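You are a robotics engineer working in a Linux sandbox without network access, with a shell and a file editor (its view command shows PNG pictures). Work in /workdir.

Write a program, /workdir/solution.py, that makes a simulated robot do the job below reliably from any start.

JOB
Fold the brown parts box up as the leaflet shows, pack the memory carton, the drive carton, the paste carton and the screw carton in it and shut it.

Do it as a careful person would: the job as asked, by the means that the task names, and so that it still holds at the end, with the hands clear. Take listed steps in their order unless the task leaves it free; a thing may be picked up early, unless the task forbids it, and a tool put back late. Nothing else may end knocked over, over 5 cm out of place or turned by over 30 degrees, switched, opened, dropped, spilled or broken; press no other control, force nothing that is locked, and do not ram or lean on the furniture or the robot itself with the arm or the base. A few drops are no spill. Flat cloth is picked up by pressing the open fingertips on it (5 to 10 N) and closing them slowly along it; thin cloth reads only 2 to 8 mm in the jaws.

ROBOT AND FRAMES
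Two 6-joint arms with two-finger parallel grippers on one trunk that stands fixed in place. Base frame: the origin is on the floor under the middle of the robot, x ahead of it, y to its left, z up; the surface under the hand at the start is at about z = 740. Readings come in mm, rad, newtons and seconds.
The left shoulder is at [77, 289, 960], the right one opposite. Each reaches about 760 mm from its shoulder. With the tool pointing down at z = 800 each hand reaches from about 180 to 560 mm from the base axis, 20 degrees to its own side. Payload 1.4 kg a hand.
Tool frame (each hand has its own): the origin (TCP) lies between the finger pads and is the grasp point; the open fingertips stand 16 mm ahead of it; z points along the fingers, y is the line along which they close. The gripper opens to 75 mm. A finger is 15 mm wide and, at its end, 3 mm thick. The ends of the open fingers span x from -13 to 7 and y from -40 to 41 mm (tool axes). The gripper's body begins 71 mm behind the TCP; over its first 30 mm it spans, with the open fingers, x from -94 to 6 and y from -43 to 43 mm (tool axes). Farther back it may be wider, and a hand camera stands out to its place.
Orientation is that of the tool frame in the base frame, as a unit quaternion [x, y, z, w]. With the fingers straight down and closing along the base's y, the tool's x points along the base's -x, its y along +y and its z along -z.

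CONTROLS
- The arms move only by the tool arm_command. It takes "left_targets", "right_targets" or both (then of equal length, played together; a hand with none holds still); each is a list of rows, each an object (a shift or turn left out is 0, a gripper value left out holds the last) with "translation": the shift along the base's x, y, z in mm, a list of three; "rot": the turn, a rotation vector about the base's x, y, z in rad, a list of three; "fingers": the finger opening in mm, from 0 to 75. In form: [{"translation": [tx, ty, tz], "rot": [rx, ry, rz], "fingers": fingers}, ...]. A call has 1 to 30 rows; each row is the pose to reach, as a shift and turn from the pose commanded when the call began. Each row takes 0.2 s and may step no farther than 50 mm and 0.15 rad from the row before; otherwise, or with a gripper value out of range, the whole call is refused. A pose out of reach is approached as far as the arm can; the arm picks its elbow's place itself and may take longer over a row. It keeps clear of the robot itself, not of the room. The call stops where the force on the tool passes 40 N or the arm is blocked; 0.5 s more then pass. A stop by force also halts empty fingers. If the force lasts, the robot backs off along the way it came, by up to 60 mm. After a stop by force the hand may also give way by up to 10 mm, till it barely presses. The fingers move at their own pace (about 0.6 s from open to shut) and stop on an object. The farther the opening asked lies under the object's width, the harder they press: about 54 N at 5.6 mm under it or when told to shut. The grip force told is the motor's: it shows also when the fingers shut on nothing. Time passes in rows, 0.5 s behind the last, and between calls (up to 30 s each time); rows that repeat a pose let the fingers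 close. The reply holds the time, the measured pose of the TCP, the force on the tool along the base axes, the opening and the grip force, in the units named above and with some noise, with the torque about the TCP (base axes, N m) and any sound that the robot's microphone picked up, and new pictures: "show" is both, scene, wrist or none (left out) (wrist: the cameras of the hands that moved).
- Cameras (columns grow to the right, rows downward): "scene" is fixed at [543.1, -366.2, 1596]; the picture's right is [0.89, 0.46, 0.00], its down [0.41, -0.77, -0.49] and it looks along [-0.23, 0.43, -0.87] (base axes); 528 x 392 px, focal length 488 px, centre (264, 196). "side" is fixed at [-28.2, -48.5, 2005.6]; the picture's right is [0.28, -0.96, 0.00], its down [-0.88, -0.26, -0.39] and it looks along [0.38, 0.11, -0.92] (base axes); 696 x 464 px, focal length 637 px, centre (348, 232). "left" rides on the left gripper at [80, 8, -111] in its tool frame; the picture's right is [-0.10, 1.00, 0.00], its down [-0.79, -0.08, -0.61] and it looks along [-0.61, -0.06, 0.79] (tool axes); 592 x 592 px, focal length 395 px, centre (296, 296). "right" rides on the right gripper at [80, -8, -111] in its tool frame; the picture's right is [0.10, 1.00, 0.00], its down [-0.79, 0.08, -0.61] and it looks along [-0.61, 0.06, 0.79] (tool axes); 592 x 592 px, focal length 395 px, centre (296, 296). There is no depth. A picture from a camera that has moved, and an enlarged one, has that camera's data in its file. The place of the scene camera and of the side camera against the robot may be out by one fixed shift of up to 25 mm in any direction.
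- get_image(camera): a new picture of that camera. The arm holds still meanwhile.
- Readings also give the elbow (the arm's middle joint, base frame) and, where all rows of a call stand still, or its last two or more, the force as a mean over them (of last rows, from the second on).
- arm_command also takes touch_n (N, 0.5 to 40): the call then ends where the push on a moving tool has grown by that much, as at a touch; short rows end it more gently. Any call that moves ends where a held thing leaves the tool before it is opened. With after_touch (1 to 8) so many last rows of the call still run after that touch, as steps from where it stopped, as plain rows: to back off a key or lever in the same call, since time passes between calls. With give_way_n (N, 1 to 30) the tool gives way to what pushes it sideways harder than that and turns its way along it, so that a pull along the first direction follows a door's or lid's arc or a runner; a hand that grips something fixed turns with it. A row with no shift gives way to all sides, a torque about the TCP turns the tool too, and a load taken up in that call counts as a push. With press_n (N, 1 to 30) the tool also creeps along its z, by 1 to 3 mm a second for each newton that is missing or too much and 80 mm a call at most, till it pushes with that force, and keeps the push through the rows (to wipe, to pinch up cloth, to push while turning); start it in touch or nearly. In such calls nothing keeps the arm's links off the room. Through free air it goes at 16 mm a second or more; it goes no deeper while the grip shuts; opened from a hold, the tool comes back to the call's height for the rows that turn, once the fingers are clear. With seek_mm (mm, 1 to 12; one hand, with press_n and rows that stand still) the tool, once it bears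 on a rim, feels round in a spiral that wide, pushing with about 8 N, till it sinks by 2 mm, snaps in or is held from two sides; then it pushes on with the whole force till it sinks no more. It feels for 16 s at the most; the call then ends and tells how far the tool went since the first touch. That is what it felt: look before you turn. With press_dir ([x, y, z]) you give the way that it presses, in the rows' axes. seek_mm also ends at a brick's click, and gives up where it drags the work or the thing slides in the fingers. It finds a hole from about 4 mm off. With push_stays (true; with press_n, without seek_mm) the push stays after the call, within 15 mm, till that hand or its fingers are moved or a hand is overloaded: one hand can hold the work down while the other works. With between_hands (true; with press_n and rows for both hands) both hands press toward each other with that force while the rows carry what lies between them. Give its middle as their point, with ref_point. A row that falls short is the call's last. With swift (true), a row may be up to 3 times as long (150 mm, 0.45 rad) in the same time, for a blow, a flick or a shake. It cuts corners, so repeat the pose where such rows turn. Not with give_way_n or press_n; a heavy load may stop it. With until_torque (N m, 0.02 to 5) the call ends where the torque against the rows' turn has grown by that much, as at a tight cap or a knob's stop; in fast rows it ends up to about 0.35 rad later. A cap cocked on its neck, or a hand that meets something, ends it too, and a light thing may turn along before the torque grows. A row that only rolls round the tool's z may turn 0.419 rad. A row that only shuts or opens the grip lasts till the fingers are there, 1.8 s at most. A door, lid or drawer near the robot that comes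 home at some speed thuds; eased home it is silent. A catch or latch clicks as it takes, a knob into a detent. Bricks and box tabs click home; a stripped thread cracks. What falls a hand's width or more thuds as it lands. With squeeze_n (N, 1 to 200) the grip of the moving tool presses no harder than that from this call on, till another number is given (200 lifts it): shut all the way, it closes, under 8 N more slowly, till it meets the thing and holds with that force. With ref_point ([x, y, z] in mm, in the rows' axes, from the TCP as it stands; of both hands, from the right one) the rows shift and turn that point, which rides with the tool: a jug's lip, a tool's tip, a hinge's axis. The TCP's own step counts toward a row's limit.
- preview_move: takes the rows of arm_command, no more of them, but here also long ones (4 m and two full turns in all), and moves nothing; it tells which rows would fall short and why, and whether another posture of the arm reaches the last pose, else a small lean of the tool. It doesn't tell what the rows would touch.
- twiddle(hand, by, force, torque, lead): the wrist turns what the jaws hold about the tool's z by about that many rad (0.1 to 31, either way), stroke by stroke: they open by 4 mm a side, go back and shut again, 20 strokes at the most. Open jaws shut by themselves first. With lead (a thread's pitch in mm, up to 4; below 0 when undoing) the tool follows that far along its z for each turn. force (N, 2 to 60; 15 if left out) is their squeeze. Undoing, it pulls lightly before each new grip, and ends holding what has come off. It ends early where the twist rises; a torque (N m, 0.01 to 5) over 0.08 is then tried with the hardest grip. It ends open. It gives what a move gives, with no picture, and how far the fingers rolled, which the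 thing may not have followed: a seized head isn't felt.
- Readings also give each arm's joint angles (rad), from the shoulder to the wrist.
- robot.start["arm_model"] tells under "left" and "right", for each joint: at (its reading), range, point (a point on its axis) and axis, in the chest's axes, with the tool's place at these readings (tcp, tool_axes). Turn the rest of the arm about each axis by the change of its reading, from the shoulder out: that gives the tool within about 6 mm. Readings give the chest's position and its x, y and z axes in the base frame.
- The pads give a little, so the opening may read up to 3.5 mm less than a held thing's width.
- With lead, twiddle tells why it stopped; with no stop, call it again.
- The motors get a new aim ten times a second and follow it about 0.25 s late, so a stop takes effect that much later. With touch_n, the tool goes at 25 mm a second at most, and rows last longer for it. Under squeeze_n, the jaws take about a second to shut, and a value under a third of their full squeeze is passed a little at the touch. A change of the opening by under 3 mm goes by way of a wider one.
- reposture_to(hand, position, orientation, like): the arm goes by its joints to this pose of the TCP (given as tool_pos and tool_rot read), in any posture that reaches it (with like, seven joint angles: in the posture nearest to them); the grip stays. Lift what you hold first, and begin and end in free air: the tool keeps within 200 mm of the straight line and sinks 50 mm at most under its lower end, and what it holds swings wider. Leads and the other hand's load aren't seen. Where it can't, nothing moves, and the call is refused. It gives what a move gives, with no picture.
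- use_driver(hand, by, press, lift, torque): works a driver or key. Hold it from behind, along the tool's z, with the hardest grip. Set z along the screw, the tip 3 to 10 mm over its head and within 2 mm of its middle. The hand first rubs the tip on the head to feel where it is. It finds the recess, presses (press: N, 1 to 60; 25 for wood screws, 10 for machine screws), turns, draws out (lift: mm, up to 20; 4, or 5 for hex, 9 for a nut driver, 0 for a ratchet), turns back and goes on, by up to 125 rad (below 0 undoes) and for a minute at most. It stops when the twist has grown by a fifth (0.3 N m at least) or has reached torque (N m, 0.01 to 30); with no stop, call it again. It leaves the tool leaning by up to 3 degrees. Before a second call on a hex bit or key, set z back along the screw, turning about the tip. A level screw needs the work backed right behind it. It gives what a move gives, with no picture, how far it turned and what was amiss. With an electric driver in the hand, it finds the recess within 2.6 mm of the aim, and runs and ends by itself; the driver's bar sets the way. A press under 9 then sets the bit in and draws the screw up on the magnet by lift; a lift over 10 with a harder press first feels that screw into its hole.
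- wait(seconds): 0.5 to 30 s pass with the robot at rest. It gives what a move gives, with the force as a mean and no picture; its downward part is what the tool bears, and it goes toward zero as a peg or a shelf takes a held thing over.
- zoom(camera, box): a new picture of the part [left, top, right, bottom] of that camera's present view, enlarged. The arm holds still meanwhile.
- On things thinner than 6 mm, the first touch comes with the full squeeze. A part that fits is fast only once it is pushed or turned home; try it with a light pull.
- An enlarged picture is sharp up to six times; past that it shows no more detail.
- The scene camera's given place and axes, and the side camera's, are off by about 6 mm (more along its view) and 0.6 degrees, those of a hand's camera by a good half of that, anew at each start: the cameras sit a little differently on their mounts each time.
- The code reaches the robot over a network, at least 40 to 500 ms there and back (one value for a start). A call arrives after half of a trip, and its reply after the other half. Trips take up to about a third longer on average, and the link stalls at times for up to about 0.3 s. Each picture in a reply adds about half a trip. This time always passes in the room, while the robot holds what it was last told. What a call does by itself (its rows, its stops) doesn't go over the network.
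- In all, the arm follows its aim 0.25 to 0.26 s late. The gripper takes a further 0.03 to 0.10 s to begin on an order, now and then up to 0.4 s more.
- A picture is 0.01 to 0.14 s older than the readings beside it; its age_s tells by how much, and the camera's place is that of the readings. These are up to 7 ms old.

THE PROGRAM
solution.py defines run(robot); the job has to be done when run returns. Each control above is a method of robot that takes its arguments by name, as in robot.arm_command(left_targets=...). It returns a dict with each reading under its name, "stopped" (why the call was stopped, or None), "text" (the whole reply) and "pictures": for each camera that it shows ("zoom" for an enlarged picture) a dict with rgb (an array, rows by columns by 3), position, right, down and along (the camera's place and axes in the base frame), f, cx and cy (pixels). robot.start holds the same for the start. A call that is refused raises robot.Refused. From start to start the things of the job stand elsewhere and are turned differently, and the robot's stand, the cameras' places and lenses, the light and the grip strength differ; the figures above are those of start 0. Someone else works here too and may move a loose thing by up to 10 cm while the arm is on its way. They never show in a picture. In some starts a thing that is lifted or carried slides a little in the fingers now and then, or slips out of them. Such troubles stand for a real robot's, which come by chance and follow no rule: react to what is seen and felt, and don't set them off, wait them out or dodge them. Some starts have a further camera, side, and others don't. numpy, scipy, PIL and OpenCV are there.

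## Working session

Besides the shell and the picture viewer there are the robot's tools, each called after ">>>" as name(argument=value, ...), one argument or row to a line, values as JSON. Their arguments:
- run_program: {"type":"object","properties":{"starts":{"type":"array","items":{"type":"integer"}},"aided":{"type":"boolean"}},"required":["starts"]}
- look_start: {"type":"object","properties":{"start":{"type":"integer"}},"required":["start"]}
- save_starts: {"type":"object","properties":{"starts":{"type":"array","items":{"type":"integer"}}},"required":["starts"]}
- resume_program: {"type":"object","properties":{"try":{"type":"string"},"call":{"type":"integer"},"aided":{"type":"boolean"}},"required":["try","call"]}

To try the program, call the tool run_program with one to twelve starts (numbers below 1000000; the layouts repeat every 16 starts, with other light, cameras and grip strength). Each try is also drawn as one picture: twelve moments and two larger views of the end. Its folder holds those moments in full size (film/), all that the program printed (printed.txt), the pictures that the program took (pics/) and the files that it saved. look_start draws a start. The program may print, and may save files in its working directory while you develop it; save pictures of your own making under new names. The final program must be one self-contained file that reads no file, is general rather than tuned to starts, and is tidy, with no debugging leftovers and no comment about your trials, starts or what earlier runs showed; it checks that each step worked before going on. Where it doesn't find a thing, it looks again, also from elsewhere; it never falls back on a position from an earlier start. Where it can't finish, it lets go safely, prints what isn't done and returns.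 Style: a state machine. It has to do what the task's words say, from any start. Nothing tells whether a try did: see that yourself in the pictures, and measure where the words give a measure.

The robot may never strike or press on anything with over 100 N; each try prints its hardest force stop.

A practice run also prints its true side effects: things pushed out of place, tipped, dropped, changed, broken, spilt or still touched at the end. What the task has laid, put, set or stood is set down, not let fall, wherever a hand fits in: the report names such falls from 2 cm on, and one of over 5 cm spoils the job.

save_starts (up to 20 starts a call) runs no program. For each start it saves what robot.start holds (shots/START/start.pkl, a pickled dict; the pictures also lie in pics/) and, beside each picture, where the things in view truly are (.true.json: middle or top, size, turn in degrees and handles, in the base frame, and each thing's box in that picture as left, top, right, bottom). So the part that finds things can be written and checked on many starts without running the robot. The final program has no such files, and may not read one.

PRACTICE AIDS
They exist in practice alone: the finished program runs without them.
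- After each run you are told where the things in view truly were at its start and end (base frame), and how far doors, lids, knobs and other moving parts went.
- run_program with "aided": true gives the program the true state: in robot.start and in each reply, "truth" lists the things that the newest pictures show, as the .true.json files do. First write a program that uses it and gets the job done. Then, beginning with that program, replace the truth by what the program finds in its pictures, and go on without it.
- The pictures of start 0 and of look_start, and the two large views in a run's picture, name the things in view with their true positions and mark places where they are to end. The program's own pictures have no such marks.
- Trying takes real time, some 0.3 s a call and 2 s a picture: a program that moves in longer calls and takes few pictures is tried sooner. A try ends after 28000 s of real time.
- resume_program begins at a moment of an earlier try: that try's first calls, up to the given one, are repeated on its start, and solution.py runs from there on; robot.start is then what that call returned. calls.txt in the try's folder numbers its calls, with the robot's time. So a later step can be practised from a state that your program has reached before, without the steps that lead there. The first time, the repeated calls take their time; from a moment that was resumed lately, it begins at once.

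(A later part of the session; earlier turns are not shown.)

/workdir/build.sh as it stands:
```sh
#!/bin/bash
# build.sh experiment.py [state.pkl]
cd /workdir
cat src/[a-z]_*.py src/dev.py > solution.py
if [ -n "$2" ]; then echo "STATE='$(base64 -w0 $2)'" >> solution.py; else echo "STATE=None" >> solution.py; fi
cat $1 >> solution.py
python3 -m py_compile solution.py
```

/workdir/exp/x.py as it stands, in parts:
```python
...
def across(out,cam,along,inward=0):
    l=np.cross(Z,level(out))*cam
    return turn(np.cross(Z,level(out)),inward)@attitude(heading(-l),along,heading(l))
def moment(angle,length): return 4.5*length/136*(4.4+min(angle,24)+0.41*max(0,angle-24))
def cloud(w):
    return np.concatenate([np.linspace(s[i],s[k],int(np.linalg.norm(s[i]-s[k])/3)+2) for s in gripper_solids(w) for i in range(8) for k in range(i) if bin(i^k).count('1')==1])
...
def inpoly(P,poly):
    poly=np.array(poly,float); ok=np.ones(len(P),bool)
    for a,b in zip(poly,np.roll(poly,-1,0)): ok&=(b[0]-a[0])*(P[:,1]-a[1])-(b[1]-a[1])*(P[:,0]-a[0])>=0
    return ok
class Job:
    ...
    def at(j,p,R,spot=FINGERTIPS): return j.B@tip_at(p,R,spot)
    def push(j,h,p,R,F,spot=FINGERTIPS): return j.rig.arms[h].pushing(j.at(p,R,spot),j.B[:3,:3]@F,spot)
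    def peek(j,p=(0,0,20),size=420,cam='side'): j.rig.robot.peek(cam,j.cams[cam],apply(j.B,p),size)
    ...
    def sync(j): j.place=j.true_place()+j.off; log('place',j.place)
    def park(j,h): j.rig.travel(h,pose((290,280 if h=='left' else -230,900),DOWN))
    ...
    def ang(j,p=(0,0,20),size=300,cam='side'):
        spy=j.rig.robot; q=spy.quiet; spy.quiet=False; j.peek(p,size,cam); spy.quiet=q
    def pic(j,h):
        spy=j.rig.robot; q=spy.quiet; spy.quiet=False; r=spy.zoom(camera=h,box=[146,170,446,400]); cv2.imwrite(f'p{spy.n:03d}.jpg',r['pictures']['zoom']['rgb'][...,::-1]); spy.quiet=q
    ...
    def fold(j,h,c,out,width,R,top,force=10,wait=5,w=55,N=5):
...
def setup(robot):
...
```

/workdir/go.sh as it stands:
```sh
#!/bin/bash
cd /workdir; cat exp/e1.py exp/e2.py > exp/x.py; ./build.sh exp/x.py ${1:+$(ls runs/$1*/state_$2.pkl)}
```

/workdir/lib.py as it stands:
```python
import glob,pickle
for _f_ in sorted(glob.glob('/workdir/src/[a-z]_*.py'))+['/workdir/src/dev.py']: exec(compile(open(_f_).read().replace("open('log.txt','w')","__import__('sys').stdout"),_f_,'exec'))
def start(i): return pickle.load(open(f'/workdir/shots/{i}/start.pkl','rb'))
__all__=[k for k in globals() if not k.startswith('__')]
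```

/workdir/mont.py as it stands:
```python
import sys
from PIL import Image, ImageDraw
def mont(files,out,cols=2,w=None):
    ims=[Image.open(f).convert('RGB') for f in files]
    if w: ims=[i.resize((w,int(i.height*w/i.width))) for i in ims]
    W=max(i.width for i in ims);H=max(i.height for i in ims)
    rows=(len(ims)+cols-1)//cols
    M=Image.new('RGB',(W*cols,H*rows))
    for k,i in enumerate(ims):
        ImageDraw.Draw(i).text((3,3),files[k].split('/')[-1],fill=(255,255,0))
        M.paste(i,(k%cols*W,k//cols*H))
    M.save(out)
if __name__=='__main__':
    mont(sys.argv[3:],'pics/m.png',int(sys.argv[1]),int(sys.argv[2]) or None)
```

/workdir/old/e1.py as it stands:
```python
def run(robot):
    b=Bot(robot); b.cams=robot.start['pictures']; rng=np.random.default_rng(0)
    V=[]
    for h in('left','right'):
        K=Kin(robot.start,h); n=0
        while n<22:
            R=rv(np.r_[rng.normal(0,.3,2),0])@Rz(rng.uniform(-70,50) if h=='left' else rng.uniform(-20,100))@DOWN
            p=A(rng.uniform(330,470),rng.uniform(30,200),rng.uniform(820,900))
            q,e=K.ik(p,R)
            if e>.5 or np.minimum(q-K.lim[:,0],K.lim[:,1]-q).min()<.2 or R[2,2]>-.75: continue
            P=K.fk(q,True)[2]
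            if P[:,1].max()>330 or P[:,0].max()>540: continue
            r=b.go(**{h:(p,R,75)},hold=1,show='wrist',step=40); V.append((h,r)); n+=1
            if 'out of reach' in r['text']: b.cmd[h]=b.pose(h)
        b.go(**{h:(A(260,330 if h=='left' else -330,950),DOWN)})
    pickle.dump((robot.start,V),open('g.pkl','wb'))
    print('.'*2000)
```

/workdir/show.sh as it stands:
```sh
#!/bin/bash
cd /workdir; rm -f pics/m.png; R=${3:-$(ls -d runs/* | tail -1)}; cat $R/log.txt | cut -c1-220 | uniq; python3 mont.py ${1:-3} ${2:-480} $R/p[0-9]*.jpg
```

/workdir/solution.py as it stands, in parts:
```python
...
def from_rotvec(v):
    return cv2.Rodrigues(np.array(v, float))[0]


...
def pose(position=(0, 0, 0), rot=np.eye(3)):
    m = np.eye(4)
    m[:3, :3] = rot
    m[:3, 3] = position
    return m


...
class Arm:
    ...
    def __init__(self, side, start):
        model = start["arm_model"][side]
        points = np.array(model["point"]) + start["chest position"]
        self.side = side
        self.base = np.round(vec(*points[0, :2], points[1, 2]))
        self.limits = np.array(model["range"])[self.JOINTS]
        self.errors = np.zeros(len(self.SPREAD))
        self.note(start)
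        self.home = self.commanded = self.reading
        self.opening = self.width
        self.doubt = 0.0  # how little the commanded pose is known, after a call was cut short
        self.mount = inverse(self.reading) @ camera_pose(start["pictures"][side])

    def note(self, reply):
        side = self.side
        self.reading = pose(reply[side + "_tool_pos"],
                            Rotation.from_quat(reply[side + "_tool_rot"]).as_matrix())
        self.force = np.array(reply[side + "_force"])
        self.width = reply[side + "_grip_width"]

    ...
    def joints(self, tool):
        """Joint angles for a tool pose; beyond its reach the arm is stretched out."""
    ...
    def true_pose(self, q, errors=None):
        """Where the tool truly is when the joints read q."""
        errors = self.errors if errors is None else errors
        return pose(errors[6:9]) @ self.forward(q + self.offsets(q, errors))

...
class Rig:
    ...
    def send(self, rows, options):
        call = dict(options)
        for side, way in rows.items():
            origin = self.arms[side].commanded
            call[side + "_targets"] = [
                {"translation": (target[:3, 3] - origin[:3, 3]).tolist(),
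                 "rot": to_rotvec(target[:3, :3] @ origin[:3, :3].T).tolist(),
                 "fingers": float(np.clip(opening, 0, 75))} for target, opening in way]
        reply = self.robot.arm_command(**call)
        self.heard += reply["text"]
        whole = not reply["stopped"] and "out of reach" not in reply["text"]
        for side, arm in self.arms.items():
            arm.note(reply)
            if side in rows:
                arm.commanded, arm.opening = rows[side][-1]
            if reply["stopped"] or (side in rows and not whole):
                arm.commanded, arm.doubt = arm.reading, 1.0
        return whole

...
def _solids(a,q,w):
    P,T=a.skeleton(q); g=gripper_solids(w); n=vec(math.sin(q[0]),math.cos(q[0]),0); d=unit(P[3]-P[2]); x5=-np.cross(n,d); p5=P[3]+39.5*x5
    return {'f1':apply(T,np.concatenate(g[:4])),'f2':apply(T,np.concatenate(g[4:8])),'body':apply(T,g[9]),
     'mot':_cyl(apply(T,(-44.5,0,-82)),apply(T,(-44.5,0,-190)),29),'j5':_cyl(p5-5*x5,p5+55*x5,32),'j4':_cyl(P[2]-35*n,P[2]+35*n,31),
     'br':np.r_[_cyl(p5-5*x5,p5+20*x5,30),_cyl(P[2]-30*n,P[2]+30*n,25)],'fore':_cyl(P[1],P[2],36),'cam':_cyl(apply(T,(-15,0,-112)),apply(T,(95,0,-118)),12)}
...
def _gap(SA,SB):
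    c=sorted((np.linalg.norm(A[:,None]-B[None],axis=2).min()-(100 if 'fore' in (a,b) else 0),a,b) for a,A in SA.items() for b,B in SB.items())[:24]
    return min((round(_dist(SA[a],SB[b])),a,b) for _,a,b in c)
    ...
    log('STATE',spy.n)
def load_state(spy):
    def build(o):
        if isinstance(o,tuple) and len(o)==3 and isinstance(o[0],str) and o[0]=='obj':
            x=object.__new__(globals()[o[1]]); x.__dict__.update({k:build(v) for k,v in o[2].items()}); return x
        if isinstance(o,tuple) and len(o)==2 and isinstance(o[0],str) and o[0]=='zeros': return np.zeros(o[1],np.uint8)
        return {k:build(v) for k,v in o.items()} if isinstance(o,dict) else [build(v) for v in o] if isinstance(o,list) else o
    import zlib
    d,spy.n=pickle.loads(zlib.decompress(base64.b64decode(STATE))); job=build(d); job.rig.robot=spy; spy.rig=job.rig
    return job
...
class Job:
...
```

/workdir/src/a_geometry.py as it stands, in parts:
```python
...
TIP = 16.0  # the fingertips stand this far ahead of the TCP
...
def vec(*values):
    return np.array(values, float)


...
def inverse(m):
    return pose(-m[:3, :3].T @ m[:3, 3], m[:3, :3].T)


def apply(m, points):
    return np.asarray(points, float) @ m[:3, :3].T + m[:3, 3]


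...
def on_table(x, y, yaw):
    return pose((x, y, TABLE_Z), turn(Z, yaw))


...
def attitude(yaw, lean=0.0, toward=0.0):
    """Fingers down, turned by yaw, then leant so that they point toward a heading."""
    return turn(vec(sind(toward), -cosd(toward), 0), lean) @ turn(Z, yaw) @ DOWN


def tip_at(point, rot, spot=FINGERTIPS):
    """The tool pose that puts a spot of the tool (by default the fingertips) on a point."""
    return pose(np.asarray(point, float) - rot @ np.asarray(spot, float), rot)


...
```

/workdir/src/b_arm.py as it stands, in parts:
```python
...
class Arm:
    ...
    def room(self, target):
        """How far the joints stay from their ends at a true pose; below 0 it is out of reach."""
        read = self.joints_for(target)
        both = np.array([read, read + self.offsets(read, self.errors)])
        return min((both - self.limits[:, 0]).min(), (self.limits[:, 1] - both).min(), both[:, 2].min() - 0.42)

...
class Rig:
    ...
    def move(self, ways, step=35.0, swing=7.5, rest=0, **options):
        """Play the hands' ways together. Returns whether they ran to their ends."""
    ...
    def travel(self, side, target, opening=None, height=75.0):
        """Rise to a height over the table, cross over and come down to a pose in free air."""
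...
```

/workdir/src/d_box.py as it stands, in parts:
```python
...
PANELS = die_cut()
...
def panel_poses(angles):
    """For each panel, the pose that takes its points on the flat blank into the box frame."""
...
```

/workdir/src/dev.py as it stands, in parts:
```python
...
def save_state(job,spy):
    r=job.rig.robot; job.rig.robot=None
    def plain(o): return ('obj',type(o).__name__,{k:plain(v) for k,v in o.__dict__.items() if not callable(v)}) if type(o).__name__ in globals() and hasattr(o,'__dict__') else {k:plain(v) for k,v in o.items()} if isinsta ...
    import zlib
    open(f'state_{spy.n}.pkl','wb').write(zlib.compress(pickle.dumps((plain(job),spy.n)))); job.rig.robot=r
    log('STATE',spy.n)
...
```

>>> resume_program(
  try="041_start3",
  call=144,
  aided=true,
)

```text
start 3: the program ran to its end; ended at 415 s after 69 calls; force stops 0; side effects: parcel is still touched; picture: runs/052_start3/film.png
truly, at the start (base frame, mm): brown parts box middle [459.0, 149.0, 741.0], turned -1.0 degrees; memory carton middle [562.0, -151.0, 749.0], turned 95.0 degrees; brown parts box inside top [459.0, 151.0, 743.0], turned -1.0 degrees; drive carton middle [674.0, -203.0, 749.0], turned 27.0 degrees; paste carton middle [597.0, -272.0, 750.0], turned 3.0 degrees; screw carton middle [416.0, -141.0, 750.0], turned 48.0 degrees; yellow tray middle [455.0, -330.0, 752.0], turned -90.0 degrees; brown parts box left side middle [347.0, 151.0, 741.0], turned to -0.0 degrees (shut 90.0, open 0.0); brown parts box left front ear middle [346.0, 53.0, 741.0], turned to -0.0 degrees (shut 90.0, open 0.0); thumb screw middle [433.0, -440.0, 789.0], turned -90.0 degrees; brown parts box left back ear middle [349.0, 247.0, 741.0], turned to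 0.0 degrees (shut 90.0, open 0.0); brown parts box front wall middle [457.0, 53.0, 741.0], turned to -0.0 degrees (shut 90.0, open 0.0); thumb screw middle [517.0, -440.0, 789.0], turned -90.0 degrees; brown parts box inner wall middle [457.0, -2.0, 741.0], turned to 0.0 degrees (shut 90.0, open 0.0); brown parts box wall top middle [457.0, 25.0, 741.0], turned to -0.0 degrees (shut 90.0, open 0.0); cracked fan middle [565.0, -335.0, 747.0], turned -82.0 degrees
truly, at the end (base frame, mm): brown parts box middle [435.0, 151.0, 741.0], turned 4.0 degrees; memory carton middle [562.0, -151.0, 749.0], turned 95.0 degrees; brown parts box inside top [435.0, 153.0, 743.0], turned 4.0 degrees; drive carton middle [674.0, -203.0, 749.0], turned 27.0 degrees; paste carton middle [597.0, -272.0, 750.0], turned 3.0 degrees; screw carton middle [416.0, -141.0, 750.0], turned 48.0 degrees; brown parts box back wall middle [428.0, 247.0, 742.0], turned to 0.3 degrees (shut 90.0, open 0.0); brown parts box right back ear middle [492.0, 224.0, 769.0], turned to 90.7 degrees (shut 90.0, open 0.0); brown parts box left back ear middle [366.0, 215.0, 770.0], turned to 90.1 degrees (shut 90.0, open 0.0); brown parts box right side middle [524.0, 158.0, 766.0], turned to 83.1 degrees (shut 90.0, open 0.0); brown parts box left side middle [344.0, 145.0, 766.0], turned to 80.2 degrees (shut 90.0, open 0.0); brown parts box lid middle [421.0, 338.0, 742.0], turned to -0.3 degrees (shut 90.0, open 0.0); brown parts box right front ear middle [500.0, 88.0, 769.0], turned to 89.6 degrees (shut 90.0, open 0.0); brown parts box left front ear middle [378.0, 79.0, 771.0], turned to 90.7 degrees (shut 90.0, open 0.0); brown parts box front wall middle [442.0, 55.0, 742.0], turned to 0.1 degrees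 (shut 90.0, open 0.0); brown parts box right lid wing middle [521.0, 349.0, 742.0], turned to 0.0 degrees (shut 90.0, open 0.0)
truly, parts that move: brown parts box left side turns from 90 (shut) to 0 (open) degrees: -0 at the start, -0 to 148.7 on the way, 80.2 at the end; brown parts box left front ear turns from 90 (shut) to 0 (open) degrees: -0 at the start, -36.8 to 159 on the way, 90.7 at the end; brown parts box left back ear turns from 90 (shut) to 0 (open) degrees: 0 at the start, -28.5 to 157.8 on the way, 90.1 at the end; brown parts box front wall turns from 90 (shut) to 0 (open) degrees: -0 at the start, -0.3 to 0.1 on the way, 0.1 at the end; brown parts box inner wall turns from 90 (shut) to 0 (open) degrees: 0 at the start, 0 to 27.8 on the way, 10.3 at the end; brown parts box wall top turns from 90 (shut) to 0 (open) degrees: -0 at the start, -0.9 to 1.5 on the way, -0.7 at the end; brown parts box left lid wing turns from 90 (shut) to 0 (open) degrees: 0 at the start, 0 to 0 on the way, -0 at the end; brown parts box back wall turns from 90 (shut) to 0 (open) degrees: -0 at the start, -0 to 0.3 on the way, 0.3 at the end
```

```bash
cd /workdir; ./show.sh 4 400
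```

```text
down (0.9,-128.3,1.1) (0.9,-178.0,-1.0) [-4.6  2.7 21.9]
shut (0.4,-129.1,0.9) (0.4,-174.0,-1.2) 45.0
up (-0.7,-124.9,-0.1) (-0.8,-164.8,19.0) 44.2 [-0.6 -1.  25.2]
held 44.2
 #150 T LS=86 RS=81 LF=-11 LB=-11 IW=28 (442,148,742,0,0)
 #153 T LS=86 RS=81 LF=-11 LB=-11 IW=10 (442,149,742,0,0)
 #155 T LS=86 LF=-11 LB=-11 (442,149,742,0,0)
place [439.9 149.2  -0.5]
 #162 T LS=149 RS=80 LF=-37 LB=-28 IW=10 (443,149,741,0,0)
place [440.9 149.2  -0.5]
 #172 T LS=89 RS=158 LF=-19 RF=-69 LB=-14 RB=-69 IW=10 (434,151,741,4,0)
place [431.9 151.2   4.1]
STATE 175
 #178 T LS=90 RS=93 LF=-19 LB=34 IW=10 (434,151,741,4,0)
 #181 T LS=82 RS=93 LF=-18 RF=-37 LB=158 IW=10 (434,151,741,4,0)
 #185 T LS=82 RS=93 LF=-18 RB=35 IW=10 (434,151,741,4,0)
 #188 T LS=82 RS=85 LF=-18 RF=-37 LB=90 RB=159 IW=10 (434,151,741,4,0)
 #193 T LS=82 LF=-18 LB=90 RB=91 (434,152,742,4,0)
place [431.9 152.2   4.1]
STATE 194
 #199 T LS=92 RS=85 LF=32 LB=90 RB=91 IW=10 (435,152,741,4,0)
 #202 T LS=80 RS=85 LF=159 LB=90 RB=91 IW=10 (435,152,741,4,0)
 #206 T LS=80 RS=88 RF=35 LB=90 RB=91 IW=10 (435,152,741,4,0)
 #209 T LS=80 RS=83 LF=91 RF=157 LB=90 RB=91 (435,152,741,4,0)
 #212 T LS=80 RS=83 LF=91 RF=90 LB=90 RB=91 (435,151,741,4,0)
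place [432.9 151.2   4.1]
STATE 213
```

View /workdir/pics/m.png

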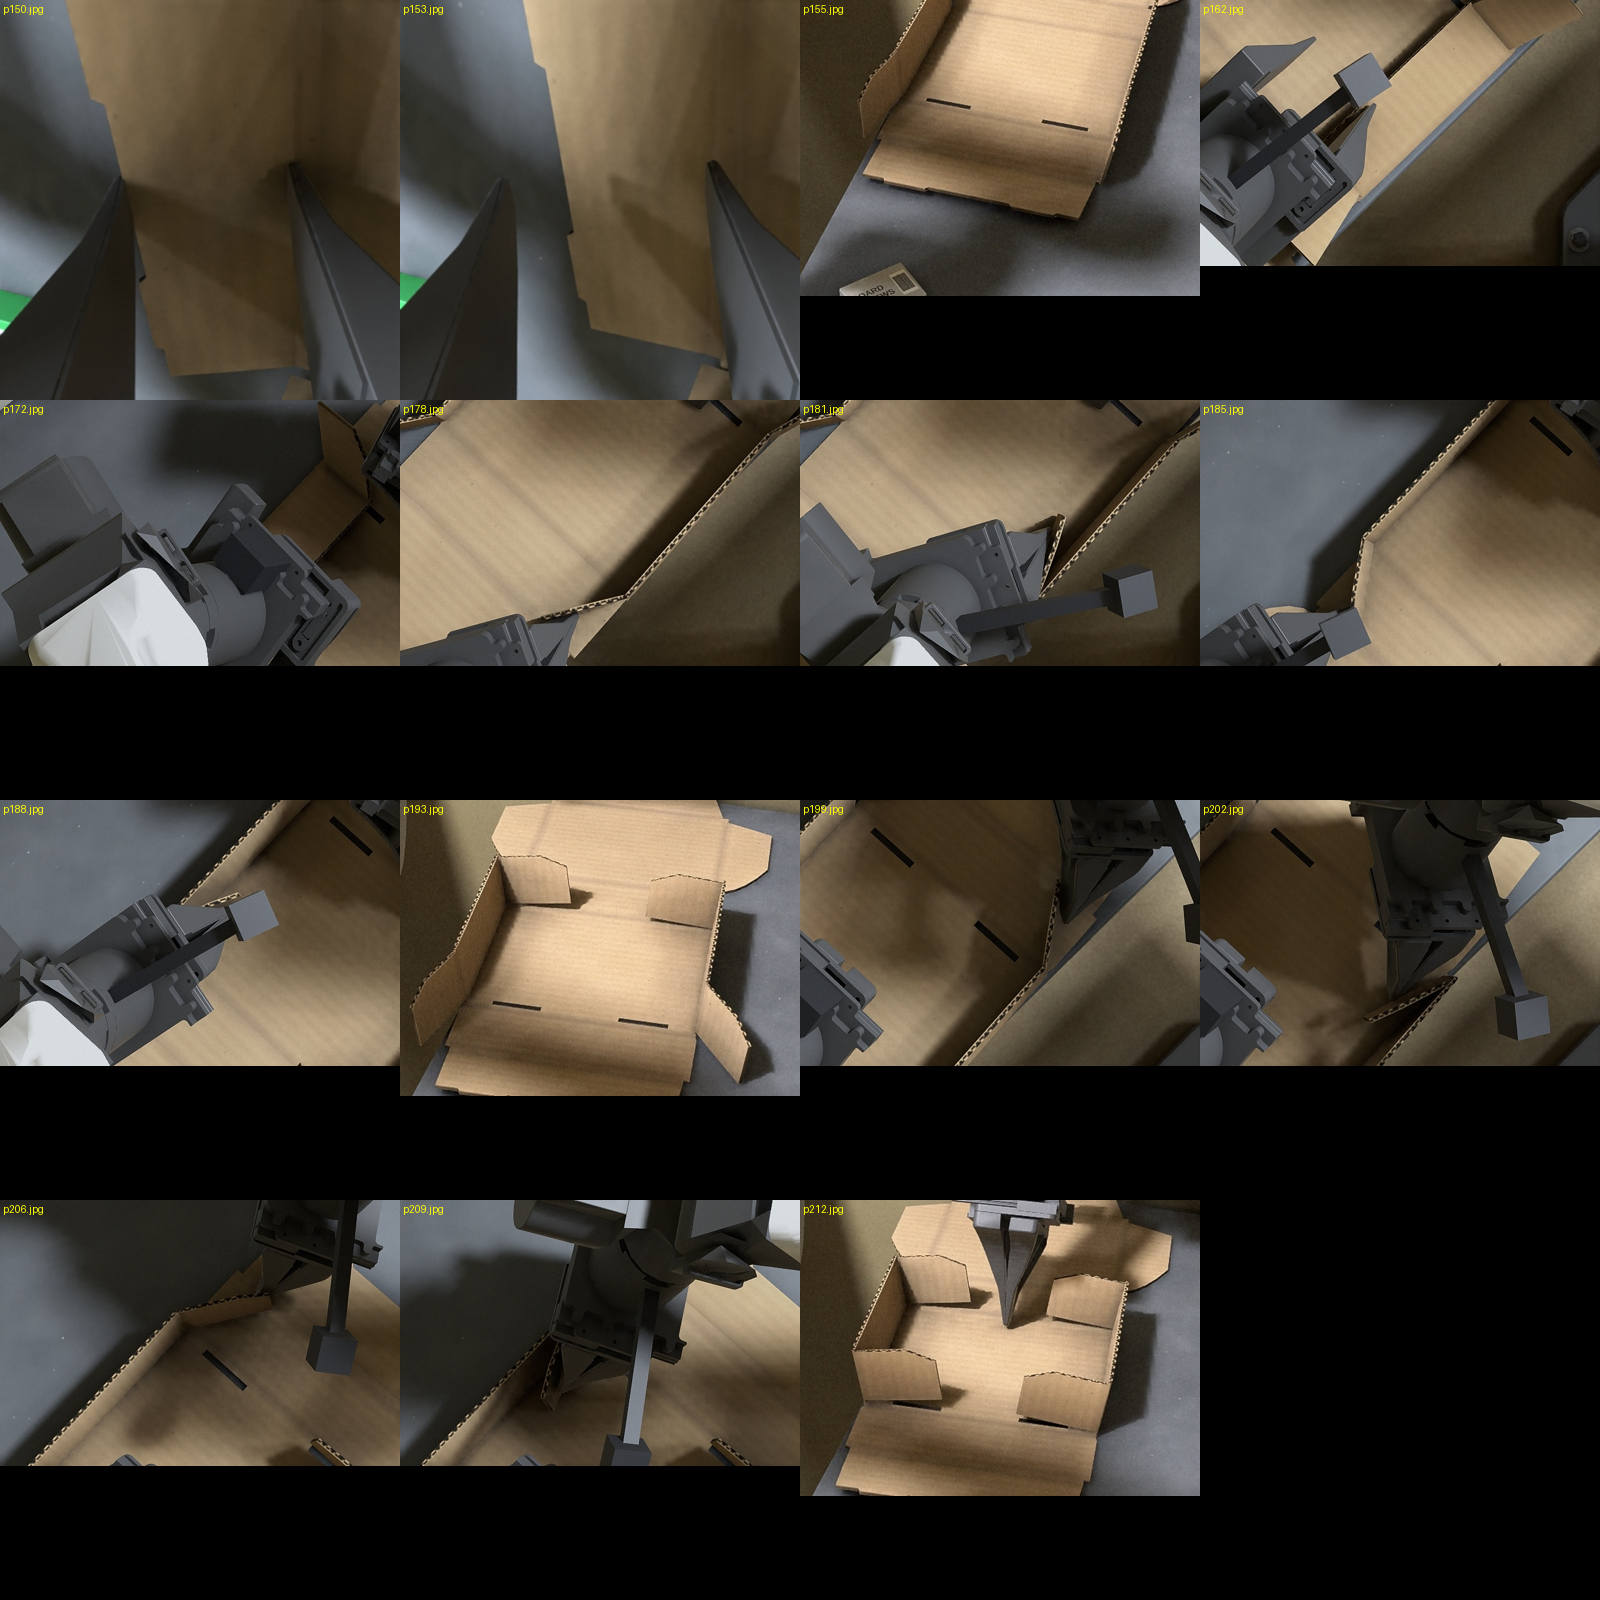

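```bash
cd /workdir
cat > exp/e2.py <<'E'
def face(j,h,name,angles,local,R,f=0,gap=0,w=0):
    P=panel_poses(angles)[name]; p=apply(P,(*local,0)); n=P[:3,2]
    L=apply(inverse(P)@tip_at(p,R),cloud(w)); L=L[inpoly(L,PANELS[name][3])]
    return j.push(h,p-n*(L[:,2].max()+gap),R,n*f)
def nudge_side(j,h,su,v,R):
    name='left side' if su<0 else 'right side'
    def pt(t,f=0,gap=0): return face(j,h,name,{name:t},(su*(86.7+32),v),R,f,gap)
    j.rig.travel(h,pt(78,0,8),0); j.rig.move({h:[pt(93,1.5)]},step=5,rest=2); j.rig.move({h:[pt(78,0,8)]}); j.ang((su*60,-60,20),260,'scene')
def roll(j,h,u,R,w=50):
    s=np.sign((R@Y)[1]); spot=(3,s*(w/2+1.5),TIP); a=j.rig.arms[h]
    def pt(fw,T,extra=0):
        P=panel_poses({'front wall':fw,'wall top':T/2,'inner wall':T/2})['inner wall']
        edge=apply(P,(u,-172.7,0)); face=apply(P,(u,-127.5-34,0)); k=np.clip((fw+T-70)/40,0,1)
        p=(1-k)*(edge-vec(0,4+extra,12))+k*face
        top=apply(P,(u,-124,1.5)); r=p-top; Fv=0 if extra else np.interp(T,(0,50,90,140),(1.5,2,1,-1))
        Fz=0 if T<45 else np.clip((Fv*r[2]-moment(T/2,165))/max(r[1],20),-14,0)
        return j.push(h,p,R,(0,Fv,Fz),spot)
    j.rig.travel(h,pt(20,0,8),w)
    for part in ([(30,8),(45,15),(60,22),(75,32),(84,45),(86,55)],[(87,70),(87,85),(88,100)],[(88,115),(89,135)]):
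        j.rig.move({h:[pt(*x) for x in part]},step=14)
        j.peek((0,-70,25),200,'scene')
    j.rig.move({h:[(j.push(h,(u,-55,28),R,(0,1,-8)),34),(j.push(h,(u,-67,24),R,(0,2,-4)),8),0,0]},step=4)
    j.peek((0,-70,25),200,'scene'); j.pic(h)
    j.rig.move({h:[j.at((u,-68,24),R),30,30,j.at((u,-68,70),R)]},step=10)
def run(robot):
    j,spy=setup(robot); rig=j.rig; spy.quiet=True
    nudge_side(j,'right',1,-50,attitude(-60,25,60)); nudge_side(j,'right',-1,-50,attitude(-40,32,90))
    j.fold('right',(0,-71.5),-90,101,across(-90,-1,-28,6),70,1,3,N=4)
    j.park('right'); spy.quiet=False; j.peek((0,-60,20),250,'scene'); j.sync(); save_state(j,spy)
    roll(j,'right',0,across(-90,-1,-28,0))
    j.park('right'); j.peek((0,-60,20),250,'scene'); j.sync(); save_state(j,spy)
E
./go.sh 052 213
```

```text
(no output)
```

>>> resume_program(
  try="052_start3",
  call=213,
  aided=true,
)

```text
start 3: the program crashed; ended at 415 s after 0 calls; force stops 0; side effects: parcel is still touched; picture: runs/053_start3/film.png
truly, at the start (base frame, mm): brown parts box middle [459.0, 149.0, 741.0], turned -1.0 degrees; memory carton middle [562.0, -151.0, 749.0], turned 95.0 degrees; brown parts box inside top [459.0, 151.0, 743.0], turned -1.0 degrees; drive carton middle [674.0, -203.0, 749.0], turned 27.0 degrees; paste carton middle [597.0, -272.0, 750.0], turned 3.0 degrees; screw carton middle [416.0, -141.0, 750.0], turned 48.0 degrees; yellow tray middle [455.0, -330.0, 752.0], turned -90.0 degrees; brown parts box left side middle [347.0, 151.0, 741.0], turned to -0.0 degrees (shut 90.0, open 0.0); brown parts box left front ear middle [346.0, 53.0, 741.0], turned to -0.0 degrees (shut 90.0, open 0.0); thumb screw middle [433.0, -440.0, 789.0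], turned -90.0 degrees; brown parts box left back ear middle [349.0, 247.0, 741.0], turned to 0.0 degrees (shut 90.0, open 0.0); brown parts box front wall middle [457.0, 53.0, 741.0], turned to -0.0 degrees (shut 90.0, open 0.0); thumb screw middle [517.0, -440.0, 789.0], turned -90.0 degrees; brown parts box inner wall middle [457.0, -2.0, 741.0], turned to 0.0 degrees (shut 90.0, open 0.0); brown parts box wall top middle [457.0, 25.0, 741.0], turned to -0.0 degrees (shut 90.0, open 0.0); cracked fan middle [565.0, -335.0, 747.0], turned -82.0 degrees
truly, at the end (base frame, mm): brown parts box middle [435.0, 151.0, 741.0], turned 4.0 degrees; memory carton middle [562.0, -151.0, 749.0], turned 95.0 degrees; brown parts box inside top [435.0, 153.0, 743.0], turned 4.0 degrees; drive carton middle [674.0, -203.0, 749.0], turned 27.0 degrees; paste carton middle [597.0, -272.0, 750.0], turned 3.0 degrees; screw carton middle [416.0, -141.0, 750.0], turned 48.0 degrees; brown parts box back wall middle [428.0, 247.0, 742.0], turned to 0.3 degrees (shut 90.0, open 0.0); brown parts box right back ear middle [492.0, 224.0, 769.0], turned to 90.7 degrees (shut 90.0, open 0.0); brown parts box left back ear middle [366.0, 215.0, 770.0], turned to 90.1 degrees (shut 90.0, open 0.0); brown parts box right side middle [524.0, 158.0, 766.0], turned to 83.1 degrees (shut 90.0, open 0.0); brown parts box left side middle [344.0, 145.0, 766.0], turned to 80.2 degrees (shut 90.0, open 0.0); brown parts box lid middle [421.0, 338.0, 742.0], turned to -0.3 degrees (shut 90.0, open 0.0); brown parts box right front ear middle [500.0, 88.0, 769.0], turned to 89.6 degrees (shut 90.0, open 0.0); brown parts box left front ear middle [378.0, 79.0, 771.0], turned to 90.7 degrees (shut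 90.0, open 0.0); brown parts box front wall middle [442.0, 55.0, 742.0], turned to 0.1 degrees (shut 90.0, open 0.0); brown parts box right lid wing middle [521.0, 349.0, 742.0], turned to 0.0 degrees (shut 90.0, open 0.0)
truly, parts that move: brown parts box left side turns from 90 (shut) to 0 (open) degrees: -0 at the start, -0 to 148.7 on the way, 80.2 at the end; brown parts box left front ear turns from 90 (shut) to 0 (open) degrees: -0 at the start, -36.8 to 159 on the way, 90.7 at the end; brown parts box left back ear turns from 90 (shut) to 0 (open) degrees: 0 at the start, -28.5 to 157.8 on the way, 90.1 at the end; brown parts box front wall turns from 90 (shut) to 0 (open) degrees: -0 at the start, -0.3 to 0.1 on the way, 0.1 at the end; brown parts box inner wall turns from 90 (shut) to 0 (open) degrees: 0 at the start, 0 to 27.8 on the way, 10.3 at the end; brown parts box wall top turns from 90 (shut) to 0 (open) degrees: -0 at the start, -0.9 to 1.5 on the way, -0.7 at the end; brown parts box left lid wing turns from 90 (shut) to 0 (open) degrees: 0 at the start, 0 to 0 on the way, -0 at the end; brown parts box back wall turns from 90 (shut) to 0 (open) degrees: -0 at the start, -0 to 0.3 on the way, 0.3 at the end
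Traceback (most recent call last):
  File "solution.py", line 862, in run
    nudge_side(j,'right',1,-50,attitude(-60,25,60)); nudge_side(j,'right',-1,-50,attitude(-40,32,90))
    ~~~~~~~~~~^^^^^^^^^^^^^^^^^^^^^^^^^^^^^^^^^^^^^
  File "solution.py", line 843, in nudge_side
    j.rig.travel(h,pt(78,0,8),0); j.rig.move({h:[pt(93,1.5)]},step=5,rest=2); j.rig.move({h:[pt(78,0,8)]}); j.ang((su*60,-60,20),260,'scene')
    ~~~~~~~~~~~~^^^^^^^^^^^^^^^^
  File "solution.py", line 329, in travel
    if not self.move({side: way}):
           ~~~~~~~~~^^^^^^^^^^^^^
  File "solution.py", line 274, in move
    rows = self.rows(ways, step, swing)
  File "solution.py", line 267, in rows
    raise Trouble(f"the {side} hand can't reach {np.round(target[:3, 3])}")
<run_path>.Trouble: the right hand can't reach [540.  81. 837.]
```

```bash
cd /workdir; ./show.sh 4 400
```

```text
Traceback (most recent call last):
  File "/workdir/mont.py", line 14, in <module>
    mont(sys.argv[3:],'pics/m.png',int(sys.argv[1]),int(sys.argv[2]) or None)
    ~~~~^^^^^^^^^^^^^^^^^^^^^^^^^^^^^^^^^^^^^^^^^^^^^^^^^^^^^^^^^^^^^^^^^^^^^
  File "/workdir/mont.py", line 4, in mont
    ims=[Image.open(f).convert('RGB') for f in files]
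         ~~~~~~~~~~^^^
    fp = builtins.open(filename, "rb")
FileNotFoundError: [Errno 2] No such file or directory: 'runs/053_start3/p[0-9]*.jpg'
```

View /workdir/pics/m.png

```text
The path /workdir/pics/m.png does not exist. Please provide a valid path.
```

```bash
cd /workdir; cat > dry.py <<'E'
"""dry run of solution.py on a kinematic mock: catches reach errors and small arm gaps"""
import runpy,sys,os,numpy as np
os.makedirs('/tmp/dry',exist_ok=True); os.chdir('/tmp/dry')
G=runpy.run_path('/workdir/solution.py'); G=G['run'].__globals__; globals().update({k:v for k,v in G.items() if not k.startswith('__')})
class Mock:
    Refused=Exception; start={}; rig=None; n=0
    def reply(s,**kw):
        r={'clock':0,'stopped':None,'text':'clock','pictures':{'zoom':{'rgb':np.zeros((4,4,3),np.uint8)}}}
        for h,a in s.rig.arms.items():
            c=a.commanded; w=a.opening
            if h+'_targets' in kw:
                o=s.rig.arms['left' if h=='right' else 'right']; So=_solids(o,o.joints(o.aim),o.opening); worst=(999,)
                for t in kw[h+'_targets']:
                    p=pose(c[:3,3]+t['translation'],from_rotvec(t['rot'])@c[:3,:3]); w=t['fingers']
                    worst=min(worst,_gap(_solids(a,a.joints(a.true_pose(a.joints(p))),w),So))
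                c=p
                if worst[0]<40: print('gap',s.n,h,worst,c[:3,3])
            r.update({h+'_tool_pos':c[:3,3],h+'_tool_rot':Rotation.from_matrix(c[:3,:3]).as_quat(),h+'_force':[0,0,0],h+'_grip_width':w})
        s.n+=1; return r
    arm_command=zoom=wait=get_image=reply
m=Mock(); ls=G['load_state']
def load(spy): j=ls(spy); m.rig=j.rig; m.n=spy.n+1; return j
G['load_state']=load; Job.sync=lambda j:0
try: run(m); print('dry ok',m.n)
except Exception: import traceback; traceback.print_exc(limit=-5); open('/workdir/solution.py','a').write('\nsyntax error here\n')
E
python3 - <<'E'
s=open('/workdir/exp/e2.py').read()
s=s.replace("nudge_side(j,'right',1,-50,attitude(-60,25,60))","nudge_side(j,'right',1,-55,attitude(-90,30,90))")
open('/workdir/exp/e2.py','w').write(s)
E
./go.sh 052 213; python3 dry.py
```

```text
Traceback (most recent call last):
  File "/workdir/solution.py", line 862, in run
    nudge_side(j,'right',1,-55,attitude(-90,30,90)); nudge_side(j,'right',-1,-50,attitude(-40,32,90))
    ~~~~~~~~~~^^^^^^^^^^^^^^^^^^^^^^^^^^^^^^^^^^^^^
  File "/workdir/solution.py", line 843, in nudge_side
    j.rig.travel(h,pt(78,0,8),0); j.rig.move({h:[pt(93,1.5)]},step=5,rest=2); j.rig.move({h:[pt(78,0,8)]}); j.ang((su*60,-60,20),260,'scene')
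    ~~~~~~~~~~~~^^^^^^^^^^^^^^^^
  File "/workdir/solution.py", line 329, in travel
    if not self.move({side: way}):
           ~~~~~~~~~^^^^^^^^^^^^^
  File "/workdir/solution.py", line 274, in move
    rows = self.rows(ways, step, swing)
  File "/workdir/solution.py", line 267, in rows
    raise Trouble(f"the {side} hand can't reach {np.round(target[:3, 3])}")
<run_path>.Trouble: the right hand can't reach [535.  76. 838.]
```

```bash
cd /workdir; cat > /tmp/t.py <<'E'
import sys; sys.path.insert(0,'/workdir')
from srch import *
B=on_table(433,151,4); a=A['right']
for yaw in (-120,-90,-60,0,60,90):
    print(yaw,[(le,to,round(float(min(a.room(B@tip_at((100,-55,z),attitude(yaw,le,to))) for z in (30,75))),2)) for le in (20,30,40) for to in (40,60,90)])
E
python3 /tmp/t.py
```

```text
-120 [(20, 40, -0.63), (20, 60, -0.61), (20, 90, -0.57), (30, 40, -0.64), (30, 60, -0.62), (30, 90, -0.57), (40, 40, -0.64), (40, 60, -0.65), (40, 90, -0.58)]
-90 [(20, 40, -0.08), (20, 60, -0.06), (20, 90, -0.18), (30, 40, -0.08), (30, 60, -0.07), (30, 90, -0.18), (40, 40, -0.09), (40, 60, -0.1), (40, 90, -0.03)]
-60 [(20, 40, -0.18), (20, 60, -0.18), (20, 90, -0.18), (30, 40, 0.45), (30, 60, 0.37), (30, 90, -0.18), (40, 40, 0.44), (40, 60, 0.43), (40, 90, -0.18)]
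0 [(20, 40, -0.18), (20, 60, -0.18), (20, 90, -0.18), (30, 40, -0.18), (30, 60, -0.18), (30, 90, -0.18), (40, 40, 0.63), (40, 60, 0.4), (40, 90, -0.18)]
60 [(20, 40, -0.18), (20, 60, -0.18), (20, 90, -0.18), (30, 40, -0.18), (30, 60, -0.18), (30, 90, -0.18), (40, 40, 0.61), (40, 60, 0.44), (40, 90, -0.18)]
90 [(20, 40, -0.18), (20, 60, -0.18), (20, 90, -0.18), (30, 40, 0.19), (30, 60, -0.18), (30, 90, -0.18), (40, 40, 0.72), (40, 60, 0.61), (40, 90, -0.18)]
```

```bash
cd /workdir; sed -i 's/1,-55,attitude(-90,30,90))/1,-60,attitude(-70,32,68))/; s/86.7+32/86.7+38/' exp/e2.py; ./go.sh 052 213; python3 dry.py
```

```text
gap 241 right (39, 'body', 'f1') [425.7  97.3 782.1]
dry ok 247
```

>>> resume_program(
  try="052_start3",
  call=213,
  aided=true,
)

```text
start 3: the program ran to its end; ended at 467 s after 35 calls; force stops 0; side effects: parcel is still touched; picture: runs/054_start3/film.png
truly, at the start (base frame, mm): brown parts box middle [459.0, 149.0, 741.0], turned -1.0 degrees; memory carton middle [562.0, -151.0, 749.0], turned 95.0 degrees; brown parts box inside top [459.0, 151.0, 743.0], turned -1.0 degrees; drive carton middle [674.0, -203.0, 749.0], turned 27.0 degrees; paste carton middle [597.0, -272.0, 750.0], turned 3.0 degrees; screw carton middle [416.0, -141.0, 750.0], turned 48.0 degrees; yellow tray middle [455.0, -330.0, 752.0], turned -90.0 degrees; brown parts box left side middle [347.0, 151.0, 741.0], turned to -0.0 degrees (shut 90.0, open 0.0); brown parts box left front ear middle [346.0, 53.0, 741.0], turned to -0.0 degrees (shut 90.0, open 0.0); thumb screw middle [433.0, -440.0, 789.0], turned -90.0 degrees; brown parts box left back ear middle [349.0, 247.0, 741.0], turned to 0.0 degrees (shut 90.0, open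 0.0); brown parts box front wall middle [457.0, 53.0, 741.0], turned to -0.0 degrees (shut 90.0, open 0.0); thumb screw middle [517.0, -440.0, 789.0], turned -90.0 degrees; brown parts box inner wall middle [457.0, -2.0, 741.0], turned to 0.0 degrees (shut 90.0, open 0.0); brown parts box wall top middle [457.0, 25.0, 741.0], turned to -0.0 degrees (shut 90.0, open 0.0); cracked fan middle [565.0, -335.0, 747.0], turned -82.0 degrees
truly, at the end (base frame, mm): brown parts box middle [435.0, 151.0, 741.0], turned 4.0 degrees; memory carton middle [562.0, -151.0, 749.0], turned 95.0 degrees; brown parts box inside top [435.0, 153.0, 743.0], turned 4.0 degrees; drive carton middle [674.0, -203.0, 749.0], turned 27.0 degrees; paste carton middle [597.0, -272.0, 750.0], turned 3.0 degrees; screw carton middle [416.0, -141.0, 750.0], turned 48.0 degrees; brown parts box back wall middle [428.0, 247.0, 742.0], turned to 0.4 degrees (shut 90.0, open 0.0); brown parts box right back ear middle [488.0, 223.0, 765.0], turned to 90.7 degrees (shut 90.0, open 0.0); brown parts box left back ear middle [371.0, 215.0, 766.0], turned to 90.0 degrees (shut 90.0, open 0.0); brown parts box right side middle [521.0, 158.0, 766.0], turned to 91.5 degrees (shut 90.0, open 0.0); brown parts box left side middle [348.0, 145.0, 766.0], turned to 89.3 degrees (shut 90.0, open 0.0); brown parts box lid middle [421.0, 338.0, 742.0], turned to -0.4 degrees (shut 90.0, open 0.0); brown parts box right front ear middle [496.0, 87.0, 765.0], turned to 89.5 degrees (shut 90.0, open 0.0); brown parts box left front ear middle [383.0, 79.0, 766.0], turned to 88.9 degrees (shut 90.0, open 0.0); brown parts box inner wall middle [441.0, 71.0, 798.0], turned to 47.2 degrees (shut 90.0, open 0.0);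 brown parts box front wall middle [441.0, 64.0, 760.0], turned to 50.2 degrees (shut 90.0, open 0.0)
truly, parts that move: brown parts box left side turns from 90 (shut) to 0 (open) degrees: -0 at the start, -0 to 91.9 on the way, 89.3 at the end; brown parts box left front ear turns from 90 (shut) to 0 (open) degrees: -0 at the start, -0 to 90.7 on the way, 88.9 at the end; brown parts box left back ear turns from 90 (shut) to 0 (open) degrees: 0 at the start, 0 to 90.1 on the way, 90 at the end; brown parts box front wall turns from 90 (shut) to 0 (open) degrees: -0 at the start, -0 to 90.5 on the way, 50.2 at the end; brown parts box inner wall turns from 90 (shut) to 0 (open) degrees: 0 at the start, 0 to 93.9 on the way, 47.2 at the end; brown parts box wall top turns from 90 (shut) to 0 (open) degrees: -0 at the start, -0.7 to 96.9 on the way, 56.1 at the end; brown parts box back wall turns from 90 (shut) to 0 (open) degrees: 0.3 at the start, 0.3 to 0.4 on the way, 0.4 at the end; brown parts box right back ear turns from 90 (shut) to 0 (open) degrees: 90.7 at the start, 90.7 to 90.7 on the way, 90.7 at the end
```

```bash
cd /workdir; ./show.sh 4 400
```

```text
 #217 T LS=80 RS=92 LF=91 RF=90 LB=90 RB=91 (435,151,741,4,0)
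 #221 T LS=89 RS=92 LF=91 RF=90 LB=90 RB=91 (435,151,741,4,0)
dz -1.3 [  -2.4 -138.8   68.9] 5.5
 #229 T LS=89 RS=92 LF=91 RF=90 LB=90 RB=91 FW=54 WT=9 IW=21 (435,151,741,4,0)
 #231 T LS=89 RS=92 LF=91 RF=90 LB=90 RB=91 FW=27 IW=13 (435,151,741,4,0)
 #233 T LS=89 RS=92 LF=91 RF=90 LB=90 RB=91 FW=27 (435,151,741,4,0)
place [432.9 151.2   4.1]
STATE 234
 #235 452s r tip(2.6,-204.6,26.0) lag(-0,1,2) F(-2,-0,2) g49.9
 #236 456s r tip(1.3,-74.0,82.2) lag(4,-3,6) F(-5,-8,4) g49.8
 #237 T LS=89 RS=92 LF=91 RF=90 LB=90 RB=91 FW=90 WT=15 IW=28 (435,151,741,4,0)
 #238 457s r tip(1.0,-61.3,54.3) lag(7,6,9) F(0,-1,7) g49.9
 #239 T LS=89 RS=92 LF=91 RF=90 LB=90 RB=91 FW=90 WT=64 IW=30 (435,151,741,4,0)
 #240 458s r tip(-1.0,-69.0,29.2) lag(9,15,9) F(0,3,5) g50.2
 #241 T LS=90 RS=92 LF=90 RF=90 LB=90 RB=91 FW=88 WT=97 IW=42 (435,151,741,4,0)
 #242 461s r tip(-5.4,-61.5,24.8) lag(-1,0,4) F(2,-1,5) g14.1
 #243 T LS=89 RS=92 LF=90 RF=90 LB=90 RB=91 FW=90 WT=75 IW=94 (435,151,741,4,0)
 #244 T LS=89 RS=92 LF=90 RF=90 LB=90 RB=91 FW=90 WT=75 IW=94 (435,151,741,4,0)
 #245 464s r tip(-1.5,-67.6,67.7) lag(-1,0,-2) F(1,-0,-2) g29.9
 #246 467s r tip(-167.8,-371.4,144.4) lag(2,-1,0) F(3,1,0) g29.9
 #247 T LS=89 RS=92 LF=89 RF=90 LB=90 RB=91 FW=50 IW=47 (435,151,741,4,0)
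place [432.9 151.2   4.1]
STATE 248
```

View /workdir/pics/m.png

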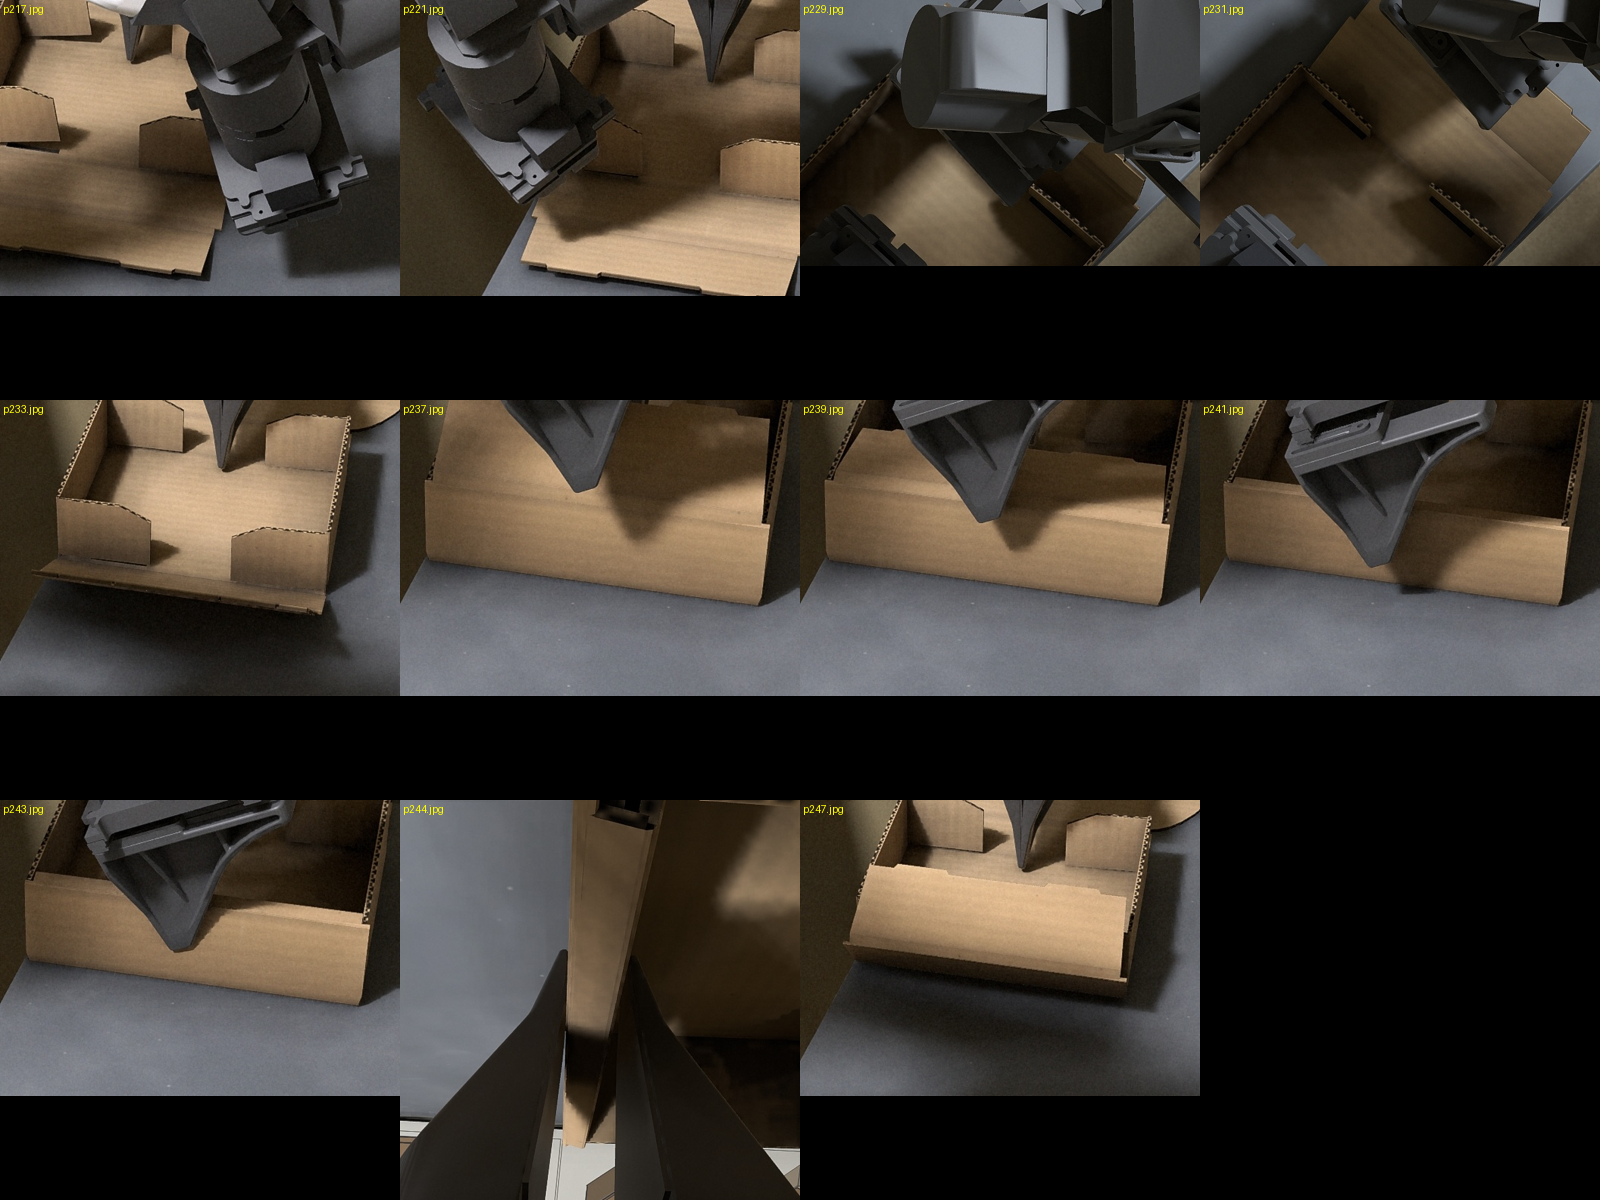

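```bash
cd /workdir
sed -i "s/g{r\[h+'_grip_width'\]}\")/g{r[h+'_grip_width']}\/{r[h+'_grip_force']:.0f}\")/" src/dev.py; sed -i "s/h+'_grip_width':w}/h+'_grip_width':w,h+'_grip_force':0}/" dry.py
python3 - <<'E'
s=open('/workdir/exp/e2.py').read()
a=s.index("        j.peek((0,-70,25),200,'scene')"); b=s.index("    j.rig.move({h:[j.at((u,-68,24),R),30")
s=s[:a]+'''    j.rig.move({h:[(j.push(h,(u,-57,22),R,(0,1,-5)),36),(j.push(h,(u,-62,12),R,(0,1,-2)),24)]},step=4); j.peek((0,-70,25),200,'scene')
    for w in (19,16,13,10,7,0):
        j.rig.move({h:[(j.push(h,(u,-73+max(w,10)/2,12),R,(0,1,0)),w)]},step=4,rest=2); j.pic(h)
'''+s[b:]
s=s.replace("[j.at((u,-68,24),R),30,30,","[30,30,")
a=s.index("    nudge_side(j,'right',1"); b=s.index("    roll(j,'right'")
s=s[:a]+"    spy.quiet=False\n"+s[b:]
open('/workdir/exp/e2.py','w').write(s)
E
./go.sh 054 234; python3 dry.py
```

```text
gap 239 right (38, 'body', 'f1') [427.8 100.2 771.8]
dry ok 256
```

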